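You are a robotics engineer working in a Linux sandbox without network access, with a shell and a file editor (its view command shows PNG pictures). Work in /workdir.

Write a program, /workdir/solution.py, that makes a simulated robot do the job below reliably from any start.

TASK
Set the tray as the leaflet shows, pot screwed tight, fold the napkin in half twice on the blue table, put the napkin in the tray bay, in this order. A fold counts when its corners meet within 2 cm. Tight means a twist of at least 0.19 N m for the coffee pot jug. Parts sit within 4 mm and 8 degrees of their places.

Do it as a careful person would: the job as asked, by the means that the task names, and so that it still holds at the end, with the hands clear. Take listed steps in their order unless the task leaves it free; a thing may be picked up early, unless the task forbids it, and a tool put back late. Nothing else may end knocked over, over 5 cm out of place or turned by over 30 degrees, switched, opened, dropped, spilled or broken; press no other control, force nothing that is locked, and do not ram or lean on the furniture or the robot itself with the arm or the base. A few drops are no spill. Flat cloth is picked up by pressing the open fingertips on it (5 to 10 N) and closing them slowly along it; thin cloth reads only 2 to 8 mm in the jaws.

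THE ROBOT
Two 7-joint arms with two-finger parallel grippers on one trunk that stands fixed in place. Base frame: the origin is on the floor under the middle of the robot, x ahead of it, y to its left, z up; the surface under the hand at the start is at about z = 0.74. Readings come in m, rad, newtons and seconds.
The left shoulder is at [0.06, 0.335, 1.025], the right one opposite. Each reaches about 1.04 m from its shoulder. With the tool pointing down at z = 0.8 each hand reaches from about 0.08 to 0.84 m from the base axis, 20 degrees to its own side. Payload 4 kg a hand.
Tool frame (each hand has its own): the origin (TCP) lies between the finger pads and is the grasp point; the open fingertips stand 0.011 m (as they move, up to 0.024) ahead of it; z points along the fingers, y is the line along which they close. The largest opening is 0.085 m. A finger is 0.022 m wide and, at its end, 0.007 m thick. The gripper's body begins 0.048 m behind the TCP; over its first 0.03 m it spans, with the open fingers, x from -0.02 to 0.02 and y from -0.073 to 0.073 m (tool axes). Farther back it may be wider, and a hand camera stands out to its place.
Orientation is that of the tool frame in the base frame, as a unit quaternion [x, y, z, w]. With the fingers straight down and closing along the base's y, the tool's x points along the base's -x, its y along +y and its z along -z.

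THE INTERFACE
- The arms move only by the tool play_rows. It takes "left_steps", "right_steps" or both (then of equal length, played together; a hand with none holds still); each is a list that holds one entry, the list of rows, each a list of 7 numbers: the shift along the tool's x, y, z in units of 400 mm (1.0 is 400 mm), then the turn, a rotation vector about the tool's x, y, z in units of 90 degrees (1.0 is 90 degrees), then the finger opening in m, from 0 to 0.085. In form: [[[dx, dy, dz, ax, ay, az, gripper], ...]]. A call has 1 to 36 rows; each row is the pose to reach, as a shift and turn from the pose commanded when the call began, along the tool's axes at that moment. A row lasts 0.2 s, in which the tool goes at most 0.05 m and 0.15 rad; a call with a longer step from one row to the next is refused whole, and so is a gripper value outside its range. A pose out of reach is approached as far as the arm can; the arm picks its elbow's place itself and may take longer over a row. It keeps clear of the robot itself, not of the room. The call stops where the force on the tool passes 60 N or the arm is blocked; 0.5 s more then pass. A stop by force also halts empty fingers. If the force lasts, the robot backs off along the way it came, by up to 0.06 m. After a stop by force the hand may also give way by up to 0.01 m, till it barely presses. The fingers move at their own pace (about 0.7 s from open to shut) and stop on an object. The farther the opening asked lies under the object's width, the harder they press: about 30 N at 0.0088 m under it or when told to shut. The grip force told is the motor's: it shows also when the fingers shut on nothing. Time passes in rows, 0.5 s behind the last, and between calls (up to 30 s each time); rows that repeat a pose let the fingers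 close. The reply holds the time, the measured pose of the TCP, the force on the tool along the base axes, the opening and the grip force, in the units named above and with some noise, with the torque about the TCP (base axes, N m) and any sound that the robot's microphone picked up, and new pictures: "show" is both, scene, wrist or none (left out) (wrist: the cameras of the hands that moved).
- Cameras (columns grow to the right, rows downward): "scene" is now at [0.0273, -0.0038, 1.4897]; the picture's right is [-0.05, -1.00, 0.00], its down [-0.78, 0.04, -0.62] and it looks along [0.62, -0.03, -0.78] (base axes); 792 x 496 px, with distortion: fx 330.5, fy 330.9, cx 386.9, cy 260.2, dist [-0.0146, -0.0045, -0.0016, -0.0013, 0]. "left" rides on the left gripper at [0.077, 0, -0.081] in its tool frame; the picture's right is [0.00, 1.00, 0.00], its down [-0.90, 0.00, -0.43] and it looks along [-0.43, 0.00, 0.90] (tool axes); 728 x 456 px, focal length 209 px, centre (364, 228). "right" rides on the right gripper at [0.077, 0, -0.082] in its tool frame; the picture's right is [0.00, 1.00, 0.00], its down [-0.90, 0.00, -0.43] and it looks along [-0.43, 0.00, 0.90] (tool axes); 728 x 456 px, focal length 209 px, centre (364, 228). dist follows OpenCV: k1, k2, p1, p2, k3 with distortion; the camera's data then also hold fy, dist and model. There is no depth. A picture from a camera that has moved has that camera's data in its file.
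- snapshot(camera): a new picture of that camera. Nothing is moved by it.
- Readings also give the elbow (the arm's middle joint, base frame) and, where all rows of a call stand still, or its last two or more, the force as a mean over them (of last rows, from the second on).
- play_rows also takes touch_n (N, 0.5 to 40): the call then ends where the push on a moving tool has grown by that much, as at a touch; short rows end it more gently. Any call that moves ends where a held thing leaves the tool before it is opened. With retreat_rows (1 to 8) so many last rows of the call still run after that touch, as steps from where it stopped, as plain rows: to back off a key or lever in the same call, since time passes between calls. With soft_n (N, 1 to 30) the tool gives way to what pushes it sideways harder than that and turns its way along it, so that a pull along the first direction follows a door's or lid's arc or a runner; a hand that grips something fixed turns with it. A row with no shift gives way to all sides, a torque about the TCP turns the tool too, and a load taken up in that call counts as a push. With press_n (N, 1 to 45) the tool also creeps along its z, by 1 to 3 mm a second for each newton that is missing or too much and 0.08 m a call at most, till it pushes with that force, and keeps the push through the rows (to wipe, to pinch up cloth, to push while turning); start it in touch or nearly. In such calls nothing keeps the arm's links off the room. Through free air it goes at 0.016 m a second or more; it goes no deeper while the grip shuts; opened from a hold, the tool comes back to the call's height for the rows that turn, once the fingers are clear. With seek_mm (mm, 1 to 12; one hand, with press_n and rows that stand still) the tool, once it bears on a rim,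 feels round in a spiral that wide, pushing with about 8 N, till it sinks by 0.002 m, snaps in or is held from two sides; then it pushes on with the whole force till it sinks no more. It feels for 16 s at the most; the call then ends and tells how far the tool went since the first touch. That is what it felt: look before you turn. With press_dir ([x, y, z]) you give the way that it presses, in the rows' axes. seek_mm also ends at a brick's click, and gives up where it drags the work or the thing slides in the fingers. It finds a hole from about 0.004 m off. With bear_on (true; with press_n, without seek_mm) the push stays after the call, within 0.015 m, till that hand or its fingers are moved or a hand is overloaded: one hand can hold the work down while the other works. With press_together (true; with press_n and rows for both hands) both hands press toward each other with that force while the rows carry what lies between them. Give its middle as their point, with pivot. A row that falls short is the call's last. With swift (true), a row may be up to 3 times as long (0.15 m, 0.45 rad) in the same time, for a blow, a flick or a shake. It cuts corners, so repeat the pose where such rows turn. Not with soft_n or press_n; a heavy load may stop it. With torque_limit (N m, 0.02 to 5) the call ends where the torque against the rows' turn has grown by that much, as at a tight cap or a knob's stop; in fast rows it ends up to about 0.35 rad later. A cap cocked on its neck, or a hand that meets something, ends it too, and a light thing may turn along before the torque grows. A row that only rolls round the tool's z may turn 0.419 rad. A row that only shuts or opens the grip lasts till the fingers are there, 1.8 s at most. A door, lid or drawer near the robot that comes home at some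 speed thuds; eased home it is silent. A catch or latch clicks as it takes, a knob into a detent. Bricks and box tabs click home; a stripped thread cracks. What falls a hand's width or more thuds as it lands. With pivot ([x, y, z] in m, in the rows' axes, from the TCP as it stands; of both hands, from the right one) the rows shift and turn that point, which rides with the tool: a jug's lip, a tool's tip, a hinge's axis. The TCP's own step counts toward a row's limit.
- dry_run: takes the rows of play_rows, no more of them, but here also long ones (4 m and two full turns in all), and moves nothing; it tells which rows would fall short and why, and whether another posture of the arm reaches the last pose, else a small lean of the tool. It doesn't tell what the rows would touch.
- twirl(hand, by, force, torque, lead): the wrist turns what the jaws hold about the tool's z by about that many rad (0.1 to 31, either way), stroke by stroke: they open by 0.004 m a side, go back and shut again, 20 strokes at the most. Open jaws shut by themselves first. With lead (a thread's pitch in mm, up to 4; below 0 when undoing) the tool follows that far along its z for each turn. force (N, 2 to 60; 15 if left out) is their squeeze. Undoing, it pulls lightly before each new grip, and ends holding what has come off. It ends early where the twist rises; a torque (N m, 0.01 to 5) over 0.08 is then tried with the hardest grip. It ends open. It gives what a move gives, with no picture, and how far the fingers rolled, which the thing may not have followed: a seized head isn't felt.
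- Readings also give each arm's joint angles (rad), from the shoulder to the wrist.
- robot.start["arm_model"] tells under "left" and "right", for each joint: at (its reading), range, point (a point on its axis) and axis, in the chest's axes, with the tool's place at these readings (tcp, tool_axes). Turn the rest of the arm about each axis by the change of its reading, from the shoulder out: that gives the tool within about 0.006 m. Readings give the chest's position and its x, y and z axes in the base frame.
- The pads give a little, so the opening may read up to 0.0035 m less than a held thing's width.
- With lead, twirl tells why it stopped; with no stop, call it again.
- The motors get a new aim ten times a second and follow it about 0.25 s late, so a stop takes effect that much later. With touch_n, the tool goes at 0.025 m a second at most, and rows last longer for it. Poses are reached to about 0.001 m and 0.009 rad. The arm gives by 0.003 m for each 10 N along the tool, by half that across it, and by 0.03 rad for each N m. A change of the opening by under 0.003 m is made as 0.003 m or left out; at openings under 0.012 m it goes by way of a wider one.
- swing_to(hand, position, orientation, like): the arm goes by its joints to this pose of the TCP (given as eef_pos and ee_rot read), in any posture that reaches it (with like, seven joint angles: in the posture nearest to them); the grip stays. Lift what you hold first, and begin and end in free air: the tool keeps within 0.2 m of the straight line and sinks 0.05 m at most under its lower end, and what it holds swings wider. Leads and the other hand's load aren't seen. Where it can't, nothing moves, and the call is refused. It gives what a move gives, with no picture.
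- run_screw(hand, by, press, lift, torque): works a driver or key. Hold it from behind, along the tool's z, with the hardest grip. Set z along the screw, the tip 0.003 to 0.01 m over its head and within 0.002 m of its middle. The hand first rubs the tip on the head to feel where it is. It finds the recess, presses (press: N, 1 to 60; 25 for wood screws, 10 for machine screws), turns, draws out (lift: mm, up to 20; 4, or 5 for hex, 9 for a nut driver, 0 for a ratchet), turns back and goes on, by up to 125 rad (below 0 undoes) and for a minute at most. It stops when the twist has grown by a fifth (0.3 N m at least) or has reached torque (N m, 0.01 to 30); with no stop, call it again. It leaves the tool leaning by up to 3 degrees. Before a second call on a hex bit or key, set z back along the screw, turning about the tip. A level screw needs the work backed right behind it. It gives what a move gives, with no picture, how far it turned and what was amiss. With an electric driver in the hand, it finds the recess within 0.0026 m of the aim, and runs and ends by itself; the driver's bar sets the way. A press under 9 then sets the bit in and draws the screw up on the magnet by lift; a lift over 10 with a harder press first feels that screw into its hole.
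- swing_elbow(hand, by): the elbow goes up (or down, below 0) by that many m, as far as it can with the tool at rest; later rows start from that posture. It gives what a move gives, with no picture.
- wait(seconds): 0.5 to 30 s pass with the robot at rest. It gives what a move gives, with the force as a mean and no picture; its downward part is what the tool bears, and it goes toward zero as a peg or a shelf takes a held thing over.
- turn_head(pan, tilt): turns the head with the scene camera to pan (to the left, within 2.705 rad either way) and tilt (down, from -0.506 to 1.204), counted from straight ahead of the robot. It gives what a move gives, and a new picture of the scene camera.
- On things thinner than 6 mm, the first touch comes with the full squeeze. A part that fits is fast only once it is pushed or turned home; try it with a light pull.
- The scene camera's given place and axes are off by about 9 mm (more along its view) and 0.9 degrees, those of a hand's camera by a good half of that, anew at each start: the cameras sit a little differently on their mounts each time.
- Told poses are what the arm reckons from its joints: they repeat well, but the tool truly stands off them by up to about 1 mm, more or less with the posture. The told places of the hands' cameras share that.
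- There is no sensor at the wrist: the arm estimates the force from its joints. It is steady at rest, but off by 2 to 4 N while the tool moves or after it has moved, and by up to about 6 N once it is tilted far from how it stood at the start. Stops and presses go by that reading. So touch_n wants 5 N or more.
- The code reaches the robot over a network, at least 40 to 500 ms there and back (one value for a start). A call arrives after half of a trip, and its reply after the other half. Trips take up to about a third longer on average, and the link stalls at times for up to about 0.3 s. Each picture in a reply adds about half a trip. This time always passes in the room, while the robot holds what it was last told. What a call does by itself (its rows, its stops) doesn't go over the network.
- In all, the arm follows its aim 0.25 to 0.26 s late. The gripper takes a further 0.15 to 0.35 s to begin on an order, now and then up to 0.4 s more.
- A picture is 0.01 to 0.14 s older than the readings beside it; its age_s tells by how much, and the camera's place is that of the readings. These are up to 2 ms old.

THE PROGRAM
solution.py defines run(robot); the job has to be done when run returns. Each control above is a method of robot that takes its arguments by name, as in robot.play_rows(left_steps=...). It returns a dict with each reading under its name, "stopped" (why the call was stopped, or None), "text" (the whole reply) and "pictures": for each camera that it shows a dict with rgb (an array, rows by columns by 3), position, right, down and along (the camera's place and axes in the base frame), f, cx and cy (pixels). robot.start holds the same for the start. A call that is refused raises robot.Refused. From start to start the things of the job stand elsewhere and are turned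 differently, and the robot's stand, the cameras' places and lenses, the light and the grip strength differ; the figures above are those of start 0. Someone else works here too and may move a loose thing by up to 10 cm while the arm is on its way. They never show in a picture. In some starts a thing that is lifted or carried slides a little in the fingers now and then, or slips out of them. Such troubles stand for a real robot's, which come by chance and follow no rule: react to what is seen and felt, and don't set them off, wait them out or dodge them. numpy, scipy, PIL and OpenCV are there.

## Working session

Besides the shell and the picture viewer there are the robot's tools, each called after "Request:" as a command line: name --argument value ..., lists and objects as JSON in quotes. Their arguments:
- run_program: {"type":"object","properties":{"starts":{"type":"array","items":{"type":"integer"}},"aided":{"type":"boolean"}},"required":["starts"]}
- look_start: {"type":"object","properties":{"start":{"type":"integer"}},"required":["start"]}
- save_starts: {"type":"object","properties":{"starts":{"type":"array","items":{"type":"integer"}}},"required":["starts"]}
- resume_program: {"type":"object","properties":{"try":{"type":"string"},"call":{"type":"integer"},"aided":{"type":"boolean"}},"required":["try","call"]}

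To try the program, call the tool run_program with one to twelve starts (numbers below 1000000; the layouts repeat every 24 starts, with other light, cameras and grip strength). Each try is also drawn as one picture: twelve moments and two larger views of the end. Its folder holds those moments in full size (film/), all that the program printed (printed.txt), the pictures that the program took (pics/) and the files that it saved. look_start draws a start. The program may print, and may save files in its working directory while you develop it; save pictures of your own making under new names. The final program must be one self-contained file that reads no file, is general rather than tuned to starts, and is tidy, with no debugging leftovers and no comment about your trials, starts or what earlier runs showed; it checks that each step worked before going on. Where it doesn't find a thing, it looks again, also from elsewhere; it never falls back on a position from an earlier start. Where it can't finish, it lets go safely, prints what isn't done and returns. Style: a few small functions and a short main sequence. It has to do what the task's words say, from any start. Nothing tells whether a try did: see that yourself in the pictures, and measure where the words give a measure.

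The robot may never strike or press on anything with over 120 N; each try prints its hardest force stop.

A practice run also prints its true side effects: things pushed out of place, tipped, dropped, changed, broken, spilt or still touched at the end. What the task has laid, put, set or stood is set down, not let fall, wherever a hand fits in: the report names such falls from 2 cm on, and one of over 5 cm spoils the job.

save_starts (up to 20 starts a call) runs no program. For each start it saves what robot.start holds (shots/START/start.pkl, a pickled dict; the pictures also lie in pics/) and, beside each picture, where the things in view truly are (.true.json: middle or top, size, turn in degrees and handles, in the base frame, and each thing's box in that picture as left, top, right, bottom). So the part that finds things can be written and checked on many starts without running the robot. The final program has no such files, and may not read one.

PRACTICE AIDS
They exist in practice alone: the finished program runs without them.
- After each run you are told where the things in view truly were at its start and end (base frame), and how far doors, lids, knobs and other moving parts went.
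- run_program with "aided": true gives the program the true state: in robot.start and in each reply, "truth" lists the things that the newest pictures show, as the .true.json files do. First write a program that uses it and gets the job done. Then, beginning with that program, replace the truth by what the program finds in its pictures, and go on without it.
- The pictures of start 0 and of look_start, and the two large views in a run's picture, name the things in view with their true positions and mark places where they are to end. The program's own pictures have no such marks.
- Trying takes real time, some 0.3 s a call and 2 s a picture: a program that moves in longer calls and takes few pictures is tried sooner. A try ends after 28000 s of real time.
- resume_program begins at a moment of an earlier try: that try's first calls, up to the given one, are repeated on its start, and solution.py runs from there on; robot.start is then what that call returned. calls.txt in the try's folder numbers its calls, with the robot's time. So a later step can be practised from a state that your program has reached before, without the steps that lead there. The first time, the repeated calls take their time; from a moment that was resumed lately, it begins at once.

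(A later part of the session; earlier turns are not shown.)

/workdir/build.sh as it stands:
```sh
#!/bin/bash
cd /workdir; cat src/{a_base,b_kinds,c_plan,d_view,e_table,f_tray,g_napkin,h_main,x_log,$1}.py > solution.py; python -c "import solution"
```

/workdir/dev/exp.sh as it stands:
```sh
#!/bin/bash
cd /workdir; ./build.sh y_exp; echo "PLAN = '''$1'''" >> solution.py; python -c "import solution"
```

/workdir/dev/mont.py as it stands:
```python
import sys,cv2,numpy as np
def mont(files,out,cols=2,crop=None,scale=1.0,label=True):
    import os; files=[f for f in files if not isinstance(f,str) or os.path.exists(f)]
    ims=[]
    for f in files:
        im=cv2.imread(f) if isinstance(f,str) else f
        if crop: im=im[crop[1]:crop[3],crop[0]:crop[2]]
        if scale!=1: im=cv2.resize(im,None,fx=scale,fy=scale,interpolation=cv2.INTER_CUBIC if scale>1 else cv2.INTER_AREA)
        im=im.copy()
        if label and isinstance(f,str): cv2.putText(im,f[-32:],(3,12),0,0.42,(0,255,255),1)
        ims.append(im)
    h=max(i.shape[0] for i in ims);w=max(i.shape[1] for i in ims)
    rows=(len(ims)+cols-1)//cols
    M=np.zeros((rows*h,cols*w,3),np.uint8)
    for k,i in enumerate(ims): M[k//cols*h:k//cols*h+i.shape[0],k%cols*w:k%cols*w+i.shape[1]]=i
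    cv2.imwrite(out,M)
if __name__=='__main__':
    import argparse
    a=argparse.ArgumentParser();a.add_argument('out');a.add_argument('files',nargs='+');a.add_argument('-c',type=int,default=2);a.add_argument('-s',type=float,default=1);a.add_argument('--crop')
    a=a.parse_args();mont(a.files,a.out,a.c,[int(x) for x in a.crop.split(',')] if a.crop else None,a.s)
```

Request:
run_program --starts '[1227,1219,1205,1234,1203,1210,1229,1251,1242,1243]' --aided true

```text
start 1227: the program ran to its end; ended at 103 s after 38 calls; force stops 0; side effects: none; picture: runs/067_start1227/film.png
truly, at the start (base frame, m): coffee pot boiler middle [0.829, -0.126, 0.772], turned -115.0 degrees; coffee funnel middle [0.52, -0.388, 0.779], turned -96.0 degrees; filter gasket middle [0.512, -0.458, 0.762], turned -96.0 degrees; coffee pot lid middle [0.722, -0.093, 0.757], turned -93.0 degrees; demitasse middle [0.642, -0.683, 0.762], turned 11.0 degrees; demitasse middle [0.537, -0.553, 0.762], turned 161.0 degrees; blue sugar bowl middle [0.548, -0.074, 0.758], turned -85.0 degrees; sugar bowl lid middle [0.624, -0.128, 0.755], turned -107.0 degrees; coffee pot jug middle [0.529, -0.2, 0.775], turned 96.0 degrees; napkin middle [0.678, 0.186, 0.74], its own corners [[0.57, 0.38, 0.741], [0.487, 0.089, 0.741], [0.778, 0.0, 0.741], [0.86, 0.291, 0.742]], 100% lying open; blue table top [0.815, -0.15, 0.74], turned -90.0 degrees; tray bay top [0.72, -0.482, 0.745], turned -90.0 degrees; funnel rest middle [0.516, -0.423, 0.759], turned -96.0 degrees; coffee tray middle [0.72, -0.4, 0.75], turned -90.0 degrees
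truly, at the end (base frame, m): coffee pot boiler middle [0.829, -0.126, 0.772], turned -115.0 degrees; coffee funnel middle [0.52, -0.388, 0.779], turned -96.0 degrees; filter gasket middle [0.512, -0.458, 0.762], turned -96.0 degrees; coffee pot lid middle [0.722, -0.093, 0.757], turned -93.0 degrees; blue sugar bowl middle [0.548, -0.074, 0.758], turned -85.0 degrees; sugar bowl lid middle [0.624, -0.128, 0.755], turned -107.0 degrees; coffee pot jug middle [0.529, -0.2, 0.775], turned 96.0 degrees; napkin middle [0.507, 0.07, 0.745], its own corners [[0.431, 0.014, 0.743], [0.429, 0.009, 0.738], [0.431, 0.004, 0.733], [0.441, 0.017, 0.748]], 26% lying open; blue table top [0.815, -0.15, 0.74], turned -90.0 degrees; tray bay top [0.72, -0.482, 0.745], turned -90.0 degrees

start 1219: the program ran to its end; ended at 104 s after 38 calls; force stops 0; side effects: none; picture: runs/067_start1219/film.png
truly, at the start (base frame, m): coffee pot boiler middle [0.836, -0.073, 0.772], turned -102.0 degrees; coffee funnel middle [0.496, -0.315, 0.779], turned -97.0 degrees; filter gasket middle [0.487, -0.384, 0.762], turned -97.0 degrees; coffee pot lid middle [0.714, -0.078, 0.757], turned -68.0 degrees; demitasse middle [0.477, -0.476, 0.762], turned 150.0 degrees; demitasse middle [0.616, -0.626, 0.762], turned 51.0 degrees; blue sugar bowl middle [0.471, -0.034, 0.758], turned -80.0 degrees; sugar bowl lid middle [0.579, -0.07, 0.755], turned -172.0 degrees; coffee pot jug middle [0.487, -0.141, 0.775], turned 89.0 degrees; napkin middle [0.606, 0.219, 0.74], its own corners [[0.447, 0.374, 0.741], [0.452, 0.071, 0.741], [0.755, 0.07, 0.741], [0.751, 0.372, 0.742]], 100% lying open; blue table top [0.765, -0.1, 0.74], turned -90.0 degrees; tray bay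 top [0.67, -0.432, 0.745], turned -90.0 degrees; funnel rest middle [0.491, -0.35, 0.759], turned -97.0 degrees; coffee tray middle [0.67, -0.35, 0.75], turned -90.0 degrees
truly, at the end (base frame, m): coffee pot boiler middle [0.836, -0.073, 0.772], turned -102.0 degrees; coffee funnel middle [0.496, -0.315, 0.779], turned -97.0 degrees; filter gasket middle [0.487, -0.384, 0.762], turned -97.0 degrees; coffee pot lid middle [0.714, -0.078, 0.757], turned -68.0 degrees; demitasse middle [0.477, -0.476, 0.762], turned 150.0 degrees; blue sugar bowl middle [0.471, -0.034, 0.758], turned -80.0 degrees; sugar bowl lid middle [0.579, -0.07, 0.755], turned -172.0 degrees; coffee pot jug middle [0.487, -0.141, 0.775], turned 89.0 degrees; napkin middle [0.451, 0.071, 0.744], its own corners [[0.376, 0.015, 0.741], [0.381, -0.002, 0.735], [0.387, -0.006, 0.731], [0.386, 0.013, 0.743]], 27% lying open; blue table top [0.765, -0.1, 0.74], turned -90.0 degrees; tray bay top [0.67, -0.432, 0.745], turned -90.0 degrees; funnel rest middle [0.491, -0.35, 0.759], turned -97.0 degrees

start 1205: the program ran to its end; ended at 100 s after 38 calls; force stops 0; side effects: none; picture: runs/067_start1205/film.png
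truly, at the start (base frame, m): coffee pot boiler middle [0.7, -0.075, 0.772], turned -90.0 degrees; coffee funnel middle [0.425, -0.244, 0.779], turned -86.0 degrees; filter gasket middle [0.43, -0.314, 0.762], turned -86.0 degrees; coffee pot lid middle [0.603, -0.097, 0.757], turned -91.0 degrees; demitasse middle [0.455, -0.478, 0.762], turned -108.0 degrees; demitasse middle [0.472, -0.63, 0.762], turned 56.0 degrees; blue sugar bowl middle [0.847, -0.047, 0.758], turned 162.0 degrees; sugar bowl lid middle [0.548, -0.012, 0.755], turned -84.0 degrees; coffee pot jug middle [0.41, -0.106, 0.775], turned 100.0 degrees; napkin middle [0.571, 0.205, 0.74], its own corners [[0.374, 0.306, 0.741], [0.467, 0.019, 0.741], [0.758, 0.107, 0.741], [0.664, 0.394, 0.742]], 100% lying open; blue table top [0.715, -0.1, 0.74], turned -90.0 degrees; tray bay top [0.62, -0.432, 0.745], turned -90.0 degrees; coffee tray middle [0.62, -0.35, 0.75], turned -90.0 degrees; funnel rest middle [0.427, -0.279, 0.759], turned -86.0 degrees; coffee tray leaflet middle [0.889, -0.34, 0.873], turned -96.0 degrees
truly, at the end (base frame, m): coffee pot boiler middle [0.7, -0.075, 0.772], turned -90.0 degrees; coffee funnel middle [0.425, -0.244, 0.779], turned -86.0 degrees; filter gasket middle [0.43, -0.314, 0.762], turned -86.0 degrees; coffee pot lid middle [0.603, -0.097, 0.757], turned -91.0 degrees; demitasse middle [0.455, -0.478, 0.762], turned -108.0 degrees; sugar bowl lid middle [0.548, -0.012, 0.755], turned -84.0 degrees; coffee pot jug middle [0.41, -0.106, 0.775], turned 100.0 degrees; napkin middle [0.405, 0.078, 0.743], its own corners [[0.334, 0.005, 0.735], [0.332, 0.007, 0.734], [0.335, 0.006, 0.732], [0.338, 0.014, 0.744]], 26% lying open; blue table top [0.715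, -0.1, 0.74], turned -90.0 degrees; tray bay top [0.62, -0.432, 0.745], turned -90.0 degrees; funnel rest middle [0.427, -0.279, 0.759], turned -86.0 degrees

start 1234: the program ran to its end; ended at 99 s after 38 calls; force stops 0; side effects: none; picture: runs/067_start1234/film.png
truly, at the start (base frame, m): coffee pot boiler middle [0.891, -0.11, 0.772], turned -92.0 degrees; coffee funnel middle [0.482, -0.268, 0.779], turned -85.0 degrees; filter gasket middle [0.488, -0.338, 0.762], turned -85.0 degrees; coffee pot lid middle [0.698, -0.054, 0.757], turned -78.0 degrees; demitasse middle [0.488, -0.432, 0.762], turned -109.0 degrees; demitasse middle [0.472, -0.583, 0.762], turned 137.0 degrees; blue sugar bowl middle [0.481, -0.033, 0.758], turned -105.0 degrees; sugar bowl lid middle [0.615, -0.082, 0.755], turned -90.0 degrees; coffee pot jug middle [0.473, -0.139, 0.775], turned -22.0 degrees; napkin middle [0.696, 0.169, 0.74], its own corners [[0.542, 0.329, 0.741], [0.537, 0.027, 0.741], [0.84, 0.015, 0.741], [0.846, 0.317, 0.742]], 100% lying open; blue table top [0.765, -0.1, 0.74], turned -90.0 degrees; tray bay top [0.67, -0.432, 0.745], turned -90.0 degrees; coffee tray middle [0.67, -0.35, 0.75], turned -90.0 degrees; funnel rest middle [0.485, -0.303, 0.759], turned -85.0 degrees; coffee tray leaflet middle [0.912, -0.403, 0.873], turned -88.0 degrees
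truly, at the end (base frame, m): coffee funnel middle [0.482, -0.268, 0.779], turned -85.0 degrees; filter gasket middle [0.488, -0.338, 0.762], turned -85.0 degrees; coffee pot lid middle [0.698, -0.054, 0.757], turned -78.0 degrees; demitasse middle [0.488, -0.432, 0.762], turned -109.0 degrees; blue sugar bowl middle [0.481, -0.033, 0.758], turned -105.0 degrees; sugar bowl lid middle [0.615, -0.082, 0.755], turned -90.0 degrees; coffee pot jug middle [0.473, -0.139, 0.775], turned -22.0 degrees; napkin middle [0.458, 0.071, 0.745], its own corners [[0.377, 0.021, 0.741], [0.38, 0.01, 0.74], [0.381, 0.006, 0.733], [0.387, 0.018, 0.744]], 27% lying open; blue table top [0.765, -0.1, 0.74], turned -90.0 degrees; tray bay top [0.67, -0.432, 0.745], turned -90.0 degrees; funnel rest middle [0.485, -0.303, 0.759], turned -85.0 degrees

start 1203: the program ran to its end; ended at 101 s after 38 calls; force stops 0; side effects: none; picture: runs/067_start1203/film.png
truly, at the start (base frame, m): coffee pot boiler middle [0.829, -0.126, 0.772], turned -115.0 degrees; coffee funnel middle [0.52, -0.388, 0.779], turned -96.0 degrees; filter gasket middle [0.512, -0.458, 0.762], turned -96.0 degrees; coffee pot lid middle [0.722, -0.093, 0.757], turned -93.0 degrees; demitasse middle [0.642, -0.683, 0.762], turned 11.0 degrees; demitasse middle [0.537, -0.553, 0.762], turned 161.0 degrees; blue sugar bowl middle [0.548, -0.074, 0.758], turned -85.0 degrees; sugar bowl lid middle [0.624, -0.128, 0.755], turned -107.0 degrees; coffee pot jug middle [0.529, -0.2, 0.775], turned 96.0 degrees; napkin middle [0.678, 0.186, 0.74], its own corners [[0.57, 0.38, 0.741], [0.487, 0.089, 0.741], [0.778, 0.0, 0.741], [0.86, 0.291, 0.742]], 100% lying open; blue table top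 [0.815, -0.15, 0.74], turned -90.0 degrees; tray bay top [0.72, -0.482, 0.745], turned -90.0 degrees; funnel rest middle [0.516, -0.423, 0.759], turned -96.0 degrees; coffee tray middle [0.72, -0.4, 0.75], turned -90.0 degrees
truly, at the end (base frame, m): coffee pot boiler middle [0.829, -0.126, 0.772], turned -115.0 degrees; coffee funnel middle [0.52, -0.388, 0.779], turned -96.0 degrees; filter gasket middle [0.512, -0.458, 0.762], turned -96.0 degrees; coffee pot lid middle [0.722, -0.093, 0.757], turned -93.0 degrees; blue sugar bowl middle [0.548, -0.074, 0.758], turned -85.0 degrees; sugar bowl lid middle [0.624, -0.128, 0.755], turned -107.0 degrees; coffee pot jug middle [0.529, -0.2, 0.775], turned 96.0 degrees; napkin middle [0.506, 0.07, 0.745], its own corners [[0.433, 0.015, 0.74], [0.43, 0.001, 0.737], [0.432, -0.003, 0.732], [0.442, 0.013, 0.746]], 28% lying open; blue table top [0.815, -0.15, 0.74], turned -90.0 degrees; tray bay top [0.72, -0.482, 0.745], turned -90.0 degrees

start 1210: the program ran to its end; ended at 110 s after 38 calls; force stops 0; side effects: none; picture: runs/067_start1210/film.png
truly, at the start (base frame, m): coffee pot boiler middle [0.891, -0.11, 0.772], turned -92.0 degrees; coffee funnel middle [0.482, -0.268, 0.779], turned -85.0 degrees; filter gasket middle [0.488, -0.338, 0.762], turned -85.0 degrees; coffee pot lid middle [0.698, -0.054, 0.757], turned -78.0 degrees; demitasse middle [0.488, -0.432, 0.762], turned -109.0 degrees; demitasse middle [0.472, -0.583, 0.762], turned 137.0 degrees; blue sugar bowl middle [0.481, -0.033, 0.758], turned -105.0 degrees; sugar bowl lid middle [0.615, -0.082, 0.755], turned -90.0 degrees; coffee pot jug middle [0.473, -0.139, 0.775], turned -22.0 degrees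; napkin middle [0.696, 0.169, 0.74], its own corners [[0.542, 0.329, 0.741], [0.537, 0.027, 0.741], [0.84, 0.015, 0.741], [0.846, 0.317, 0.742]], 100% lying open; blue table top [0.765, -0.1, 0.74], turned -90.0 degrees; tray bay top [0.67, -0.432, 0.745], turned -90.0 degrees; funnel rest middle [0.485, -0.303, 0.759], turned -85.0 degrees; coffee tray middle [0.67, -0.35, 0.75], turned -90.0 degrees
truly, at the end (base frame, m): coffee funnel middle [0.482, -0.268, 0.779], turned -85.0 degrees; filter gasket middle [0.488, -0.338, 0.762], turned -85.0 degrees; coffee pot lid middle [0.698, -0.054, 0.757], turned -78.0 degrees; demitasse middle [0.488, -0.432, 0.762], turned -109.0 degrees; blue sugar bowl middle [0.481, -0.033, 0.758], turned -105.0 degrees; sugar bowl lid middle [0.615, -0.082, 0.755], turned -90.0 degrees; coffee pot jug middle [0.473, -0.139, 0.775], turned -22.0 degrees; napkin middle [0.451, 0.071, 0.744], its own corners [[0.379, 0.018, 0.736], [0.379, -0.001, 0.733], [0.382, -0.003, 0.728], [0.394, 0.004, 0.743]], 27% lying open; blue table top [0.765, -0.1, 0.74], turned -90.0 degrees; tray bay top [0.67, -0.432, 0.745], turned -90.0 degrees; funnel rest middle [0.485, -0.303, 0.759], turned -85.0 degrees

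start 1229: the program ran to its end; ended at 104 s after 38 calls; force stops 0; side effects: none; picture: runs/067_start1229/film.png
truly, at the start (base frame, m): coffee pot boiler middle [0.7, -0.075, 0.772], turned -90.0 degrees; coffee funnel middle [0.425, -0.244, 0.779], turned -86.0 degrees; filter gasket middle [0.43, -0.314, 0.762], turned -86.0 degrees; coffee pot lid middle [0.603, -0.097, 0.757], turned -91.0 degrees; demitasse middle [0.455, -0.478, 0.762], turned -108.0 degrees; demitasse middle [0.472, -0.629, 0.762], turned 56.0 degrees; blue sugar bowl middle [0.847, -0.047, 0.758], turned 162.0 degrees; sugar bowl lid middle [0.548, -0.012, 0.755], turned -84.0 degrees; coffee pot jug middle [0.41, -0.106, 0.775], turned 100.0 degrees; napkin middle [0.571, 0.205, 0.74], its own corners [[0.374, 0.306, 0.741], [0.467, 0.019, 0.741], [0.758, 0.108, 0.741], [0.664, 0.395, 0.742]], 100% lying open; blue table top [0.715, -0.1, 0.74], turned -90.0 degrees; tray bay top [0.62, -0.432, 0.745], turned -90.0 degrees; coffee tray middle [0.62, -0.35, 0.75], turned -90.0 degrees; funnel rest middle [0.427, -0.279, 0.759], turned -86.0 degrees; coffee tray leaflet middle [0.889, -0.34, 0.873], turned -96.0 degrees
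truly, at the end (base frame, m): coffee pot boiler middle [0.7, -0.075, 0.772], turned -90.0 degrees; coffee funnel middle [0.425, -0.244, 0.779], turned -86.0 degrees; filter gasket middle [0.43, -0.314, 0.762], turned -86.0 degrees; coffee pot lid middle [0.603, -0.097, 0.757], turned -91.0 degrees; demitasse middle [0.455, -0.478, 0.762], turned -108.0 degrees; sugar bowl lid middle [0.548, -0.012, 0.755], turned -84.0 degrees; coffee pot jug middle [0.41, -0.106, 0.775], turned 100.0 degrees; napkin middle [0.41, 0.069, 0.746], its own corners [[0.341, 0.012, 0.742], [0.329, 0.015, 0.74], [0.332, 0.009, 0.734], [0.341, 0.009, 0.745]], 25% lying open; blue table top [0.715, -0.1, 0.74], turned -90.0 degrees; tray bay top [0.62, -0.432, 0.745], turned -90.0 degrees; funnel rest middle [0.427, -0.279, 0.759], turned -86.0 degrees

start 1251: the program ran to its end; ended at 101 s after 38 calls; force stops 0; side effects: none; picture: runs/067_start1251/film.png
truly, at the start (base frame, m): coffee pot boiler middle [0.829, -0.126, 0.772], turned -115.0 degrees; coffee funnel middle [0.52, -0.388, 0.779], turned -96.0 degrees; filter gasket middle [0.512, -0.458, 0.762], turned -96.0 degrees; coffee pot lid middle [0.722, -0.093, 0.757], turned -93.0 degrees; demitasse middle [0.642, -0.683, 0.762], turned 11.0 degrees; demitasse middle [0.537, -0.553, 0.762], turned 161.0 degrees; blue sugar bowl middle [0.548, -0.074, 0.758], turned -85.0 degrees; sugar bowl lid middle [0.624, -0.128, 0.755], turned -107.0 degrees; coffee pot jug middle [0.529, -0.2, 0.775], turned 96.0 degrees; napkin middle [0.678, 0.186, 0.74], its own corners [[0.57, 0.38, 0.741], [0.487, 0.089, 0.741], [0.778, 0.0, 0.741], [0.86, 0.291, 0.742]], 100% lying open; blue table top [0.815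, -0.15, 0.74], turned -90.0 degrees; tray bay top [0.72, -0.482, 0.745], turned -90.0 degrees; funnel rest middle [0.516, -0.423, 0.759], turned -96.0 degrees; coffee tray middle [0.72, -0.4, 0.75], turned -90.0 degrees
truly, at the end (base frame, m): coffee pot boiler middle [0.829, -0.126, 0.772], turned -115.0 degrees; coffee funnel middle [0.52, -0.388, 0.779], turned -96.0 degrees; filter gasket middle [0.512, -0.458, 0.762], turned -96.0 degrees; coffee pot lid middle [0.722, -0.093, 0.757], turned -93.0 degrees; blue sugar bowl middle [0.548, -0.074, 0.758], turned -85.0 degrees; sugar bowl lid middle [0.624, -0.128, 0.755], turned -107.0 degrees; coffee pot jug middle [0.529, -0.2, 0.775], turned 96.0 degrees; napkin middle [0.512, 0.081, 0.744], its own corners [[0.441, 0.016, 0.743], [0.431, 0.016, 0.737], [0.433, 0.013, 0.734], [0.446, 0.017, 0.748]], 27% lying open; blue table top [0.815, -0.15, 0.74], turned -90.0 degrees; tray bay top [0.72, -0.482, 0.745], turned -90.0 degrees

start 1242: the program ran to its end; ended at 126 s after 45 calls; force stops 0; side effects: none; picture: runs/067_start1242/film.png
truly, at the start (base frame, m): coffee pot boiler middle [0.805, -0.078, 0.772], turned -114.0 degrees; coffee funnel middle [0.531, -0.25, 0.779], turned -102.0 degrees; filter gasket middle [0.517, -0.319, 0.762], turned -102.0 degrees; coffee pot lid middle [0.7, -0.08, 0.757], turned -90.0 degrees; demitasse middle [0.554, -0.439, 0.762], turned 45.0 degrees; demitasse middle [0.651, -0.593, 0.762], turned 28.0 degrees; blue sugar bowl middle [0.525, -0.021, 0.758], turned -159.0 degrees; sugar bowl lid middle [0.624, -0.097, 0.755], turned -89.0 degrees; coffee pot jug middle [0.518, -0.13, 0.775], turned -11.0 degrees; napkin middle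 [0.686, 0.198, 0.74], its own corners [[0.523, 0.349, 0.741], [0.535, 0.047, 0.741], [0.839, 0.053, 0.741], [0.827, 0.355, 0.742]], 100% lying open; blue table top [0.815, -0.1, 0.74], turned -90.0 degrees; tray bay top [0.72, -0.432, 0.745], turned -90.0 degrees; funnel rest middle [0.524, -0.284, 0.759], turned -102.0 degrees; coffee tray middle [0.72, -0.35, 0.75], turned -90.0 degrees
truly, at the end (base frame, m): coffee pot boiler middle [0.805, -0.078, 0.772], turned -114.0 degrees; coffee funnel middle [0.531, -0.25, 0.779], turned -102.0 degrees; filter gasket middle [0.517, -0.319, 0.762], turned -102.0 degrees; coffee pot lid middle [0.7, -0.08, 0.757], turned -90.0 degrees; demitasse middle [0.554, -0.439, 0.762], turned 45.0 degrees; blue sugar bowl middle [0.525, -0.021, 0.758], turned -159.0 degrees; sugar bowl lid middle [0.624, -0.097, 0.755], turned -89.0 degrees; coffee pot jug middle [0.518, -0.13, 0.775], turned -11.0 degrees; napkin middle [0.501, 0.072, 0.744], its own corners [[0.428, 0.014, 0.74], [0.431, -0.001, 0.735], [0.435, -0.002, 0.731], [0.44, 0.008, 0.743]], 27% lying open; blue table top [0.815, -0.1, 0.74], turned -90.0 degrees; tray bay top [0.72, -0.432, 0.745], turned -90.0 degrees; funnel rest middle [0.524, -0.284, 0.759], turned -102.0 degrees

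start 1243: the program ran to its end; ended at 106 s after 38 calls; force stops 0; side effects: none; picture: runs/067_start1243/film.png
truly, at the start (base frame, m): coffee pot boiler middle [0.836, -0.073, 0.772], turned -102.0 degrees; coffee funnel middle [0.496, -0.315, 0.779], turned -97.0 degrees; filter gasket middle [0.487, -0.384, 0.762], turned -97.0 degrees; coffee pot lid middle [0.714, -0.078, 0.757], turned -68.0 degrees; demitasse middle [0.477, -0.476, 0.762], turned 150.0 degrees; demitasse middle [0.616, -0.626, 0.762], turned 51.0 degrees; blue sugar bowl middle [0.471, -0.034, 0.758], turned -80.0 degrees; sugar bowl lid middle [0.579, -0.07, 0.755], turned -172.0 degrees; coffee pot jug middle [0.487, -0.141, 0.775], turned 89.0 degrees; napkin middle [0.606, 0.219, 0.74], its own corners [[0.447, 0.374, 0.741], [0.452, 0.071, 0.741], [0.755, 0.07, 0.741], [0.751, 0.372, 0.742]], 100% lying open; blue table top [0.765, -0.1, 0.74], turned -90.0 degrees; tray bay top [0.67, -0.432, 0.745], turned -90.0 degrees; funnel rest middle [0.491, -0.35, 0.759], turned -97.0 degrees; coffee tray middle [0.67, -0.35, 0.75], turned -90.0 degrees
truly, at the end (base frame, m): coffee funnel middle [0.496, -0.315, 0.779], turned -97.0 degrees; filter gasket middle [0.487, -0.384, 0.762], turned -97.0 degrees; coffee pot lid middle [0.714, -0.078, 0.757], turned -68.0 degrees; demitasse middle [0.477, -0.476, 0.762], turned 150.0 degrees; blue sugar bowl middle [0.471, -0.034, 0.758], turned -80.0 degrees; sugar bowl lid middle [0.579, -0.07, 0.755], turned -172.0 degrees; coffee pot jug middle [0.487, -0.141, 0.775], turned 89.0 degrees; napkin middle [0.458, 0.068, 0.744], its own corners [[0.379, 0.013, 0.741], [0.377, 0.008, 0.738], [0.383, 0.002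, 0.733], [0.389, 0.016, 0.749]], 27% lying open; blue table top [0.765, -0.1, 0.74], turned -90.0 degrees; tray bay top [0.67, -0.432, 0.745], turned -90.0 degrees; funnel rest middle [0.491, -0.35, 0.759], turned -97.0 degrees
```

```bash
cd /workdir && python dev/s6.py 067; rm -f v/m.png; python dev/mont.py v/m.png $(for s in 1227 1219 1205 1234 1203 1210 1229 1251 1242 1243; do ls runs/067_start$s/pics/*right.png | tail -5 | sed -n '2p'; done) -c 5 -s 1 --crop 180,20,560,340
```

```text
== {'rise': [[0.0, 3.0, 12.0, 25.0, 28.0, 34.0, 36.0], [0.0, 0.035, 0.06, 0.065, 0.06, 0.01, 0.0]]}
   1210 0.40 w2.0 slide [ -4 -14] b147 fall [-13 -16] S=23 x[ -3  -3  12] y[  2  21   7] z[-12  -7  -4   3] 
   1219 0.40 w2.0 slide [ -3 -12] b148 fall [-17  -8] S=26 x[ -6 -11  -1] y[  4  21  19] z[ -9  -5   1   3] 
   1243 0.40 w2.3 slide [ -7  -5] b146 fall [-14  -8] S=22 x[ -6  -4   6] y[  6  11  14] z[ -7  -2   1   9] 
   1203 0.45 w2.7 slide [ -4 -12] b149 fall [-14 -14] S=23 x[ -2   1  10] y[  4  18  16] z[ -8  -3   0   6] 
   1227 0.45 w2.0 slide [ -6  -3] b146 fall [-15  -6] S=22 x[ -2   0  10] y[  5  10  13] z[ -7  -2   3   8] 
   1251 0.45 w3.2 slide [ -5   4] b146 fall [ -8 -18] S=20 x[ -2   8  13] y[  3   3   4] z[ -6  -3   3   8] 
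   t-b [ 5.2 11.1] [4.3 5.1] best shift (-5, -13) table [ 15  16  16  19  20  22] bay []
== {'rise': [[0.0, 3.0, 12.0, 25.0, 28.0, 34.0, 36.0], [0.0, 0.04, 0.07, 0.08, 0.078, 0.014, 0.0]]}
   1205 0.35 w2.0 slide [ -2  -5] b147 fall [ -9 -14] S=15 x[ -3  -1   3] y[  1  -1   8] z[ -8  -6  -5   4] 
   1229 0.35 w2.4 slide [ -5   2] b136 fall [ -6 -14] S=14 x[ -3   9   9] y[  6   3   0] z[ -6   0   2   5] 
   1234 0.40 w2.4 slide [ -5  -4] b146 fall [-15  -8] S=17 x[ -1  -4   6] y[  4  15  12] z[ -7   0   1   4] 
   1242 0.45 w2.2 slide [ -2 -11] b143 fall [-16 -12] S=20 x[ -4  -7   5] y[  1  16  10] z[ -9  -5   0   3] 
   t-b [3.9 6.4] [3.9 5.9] best shift (-2, -7) table [ 13  13  16  17] bay []
```

View /workdir/v/m.png

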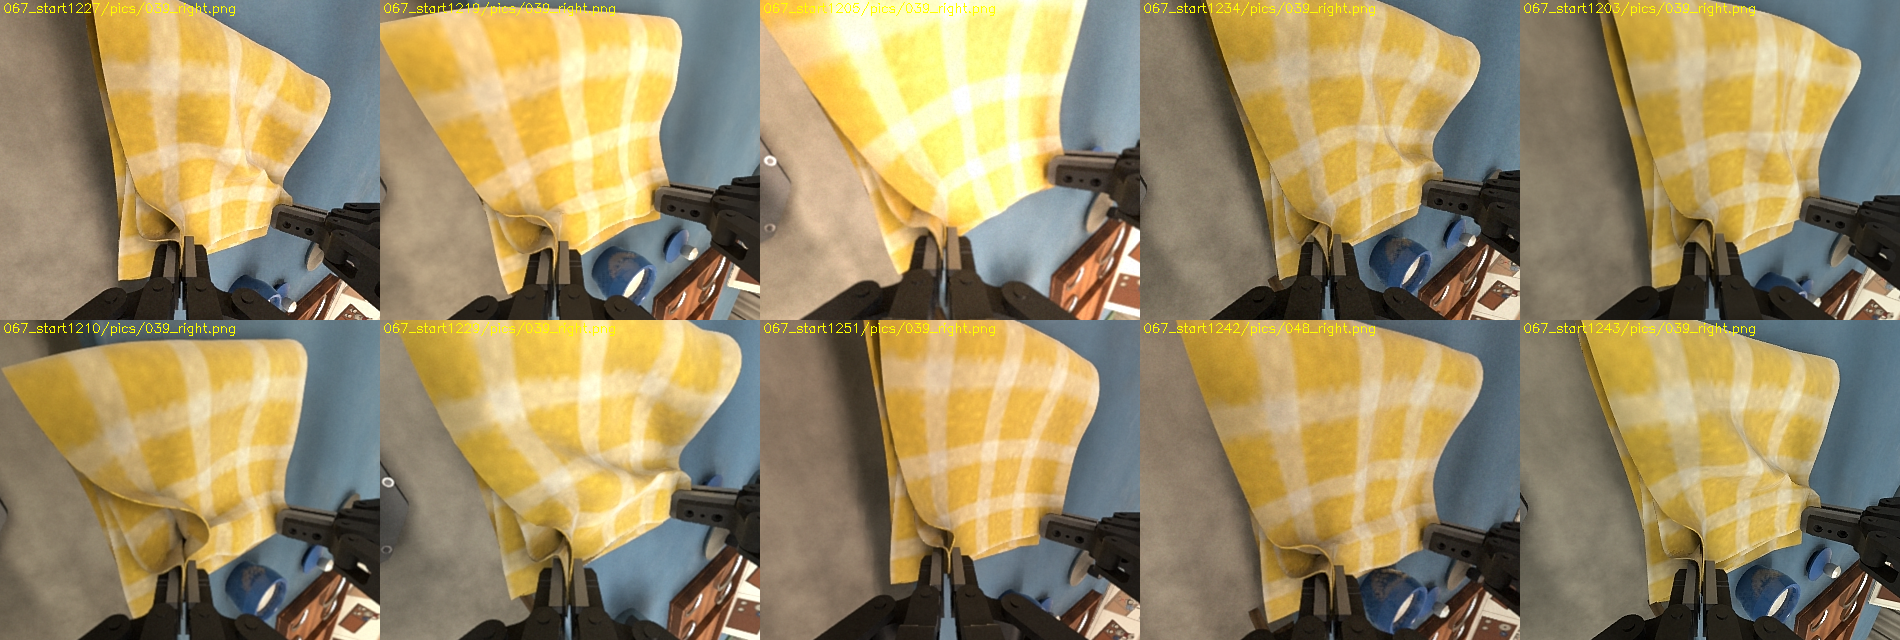

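```bash
cd /workdir; dev/exp.sh "V.update(rise=(M, [0, .04, .072, .087, .086, .016, 0]), adv=0.001, head=0.25, inplane=1, lean=1.0); V.update(pick(dict(pin=[0.035, 0.008, 0.45], R=[0.005, -0.005, 0.014]), dict(R=[-0.002, -0.008, 0.014])))"
```

```text
(no output)
```

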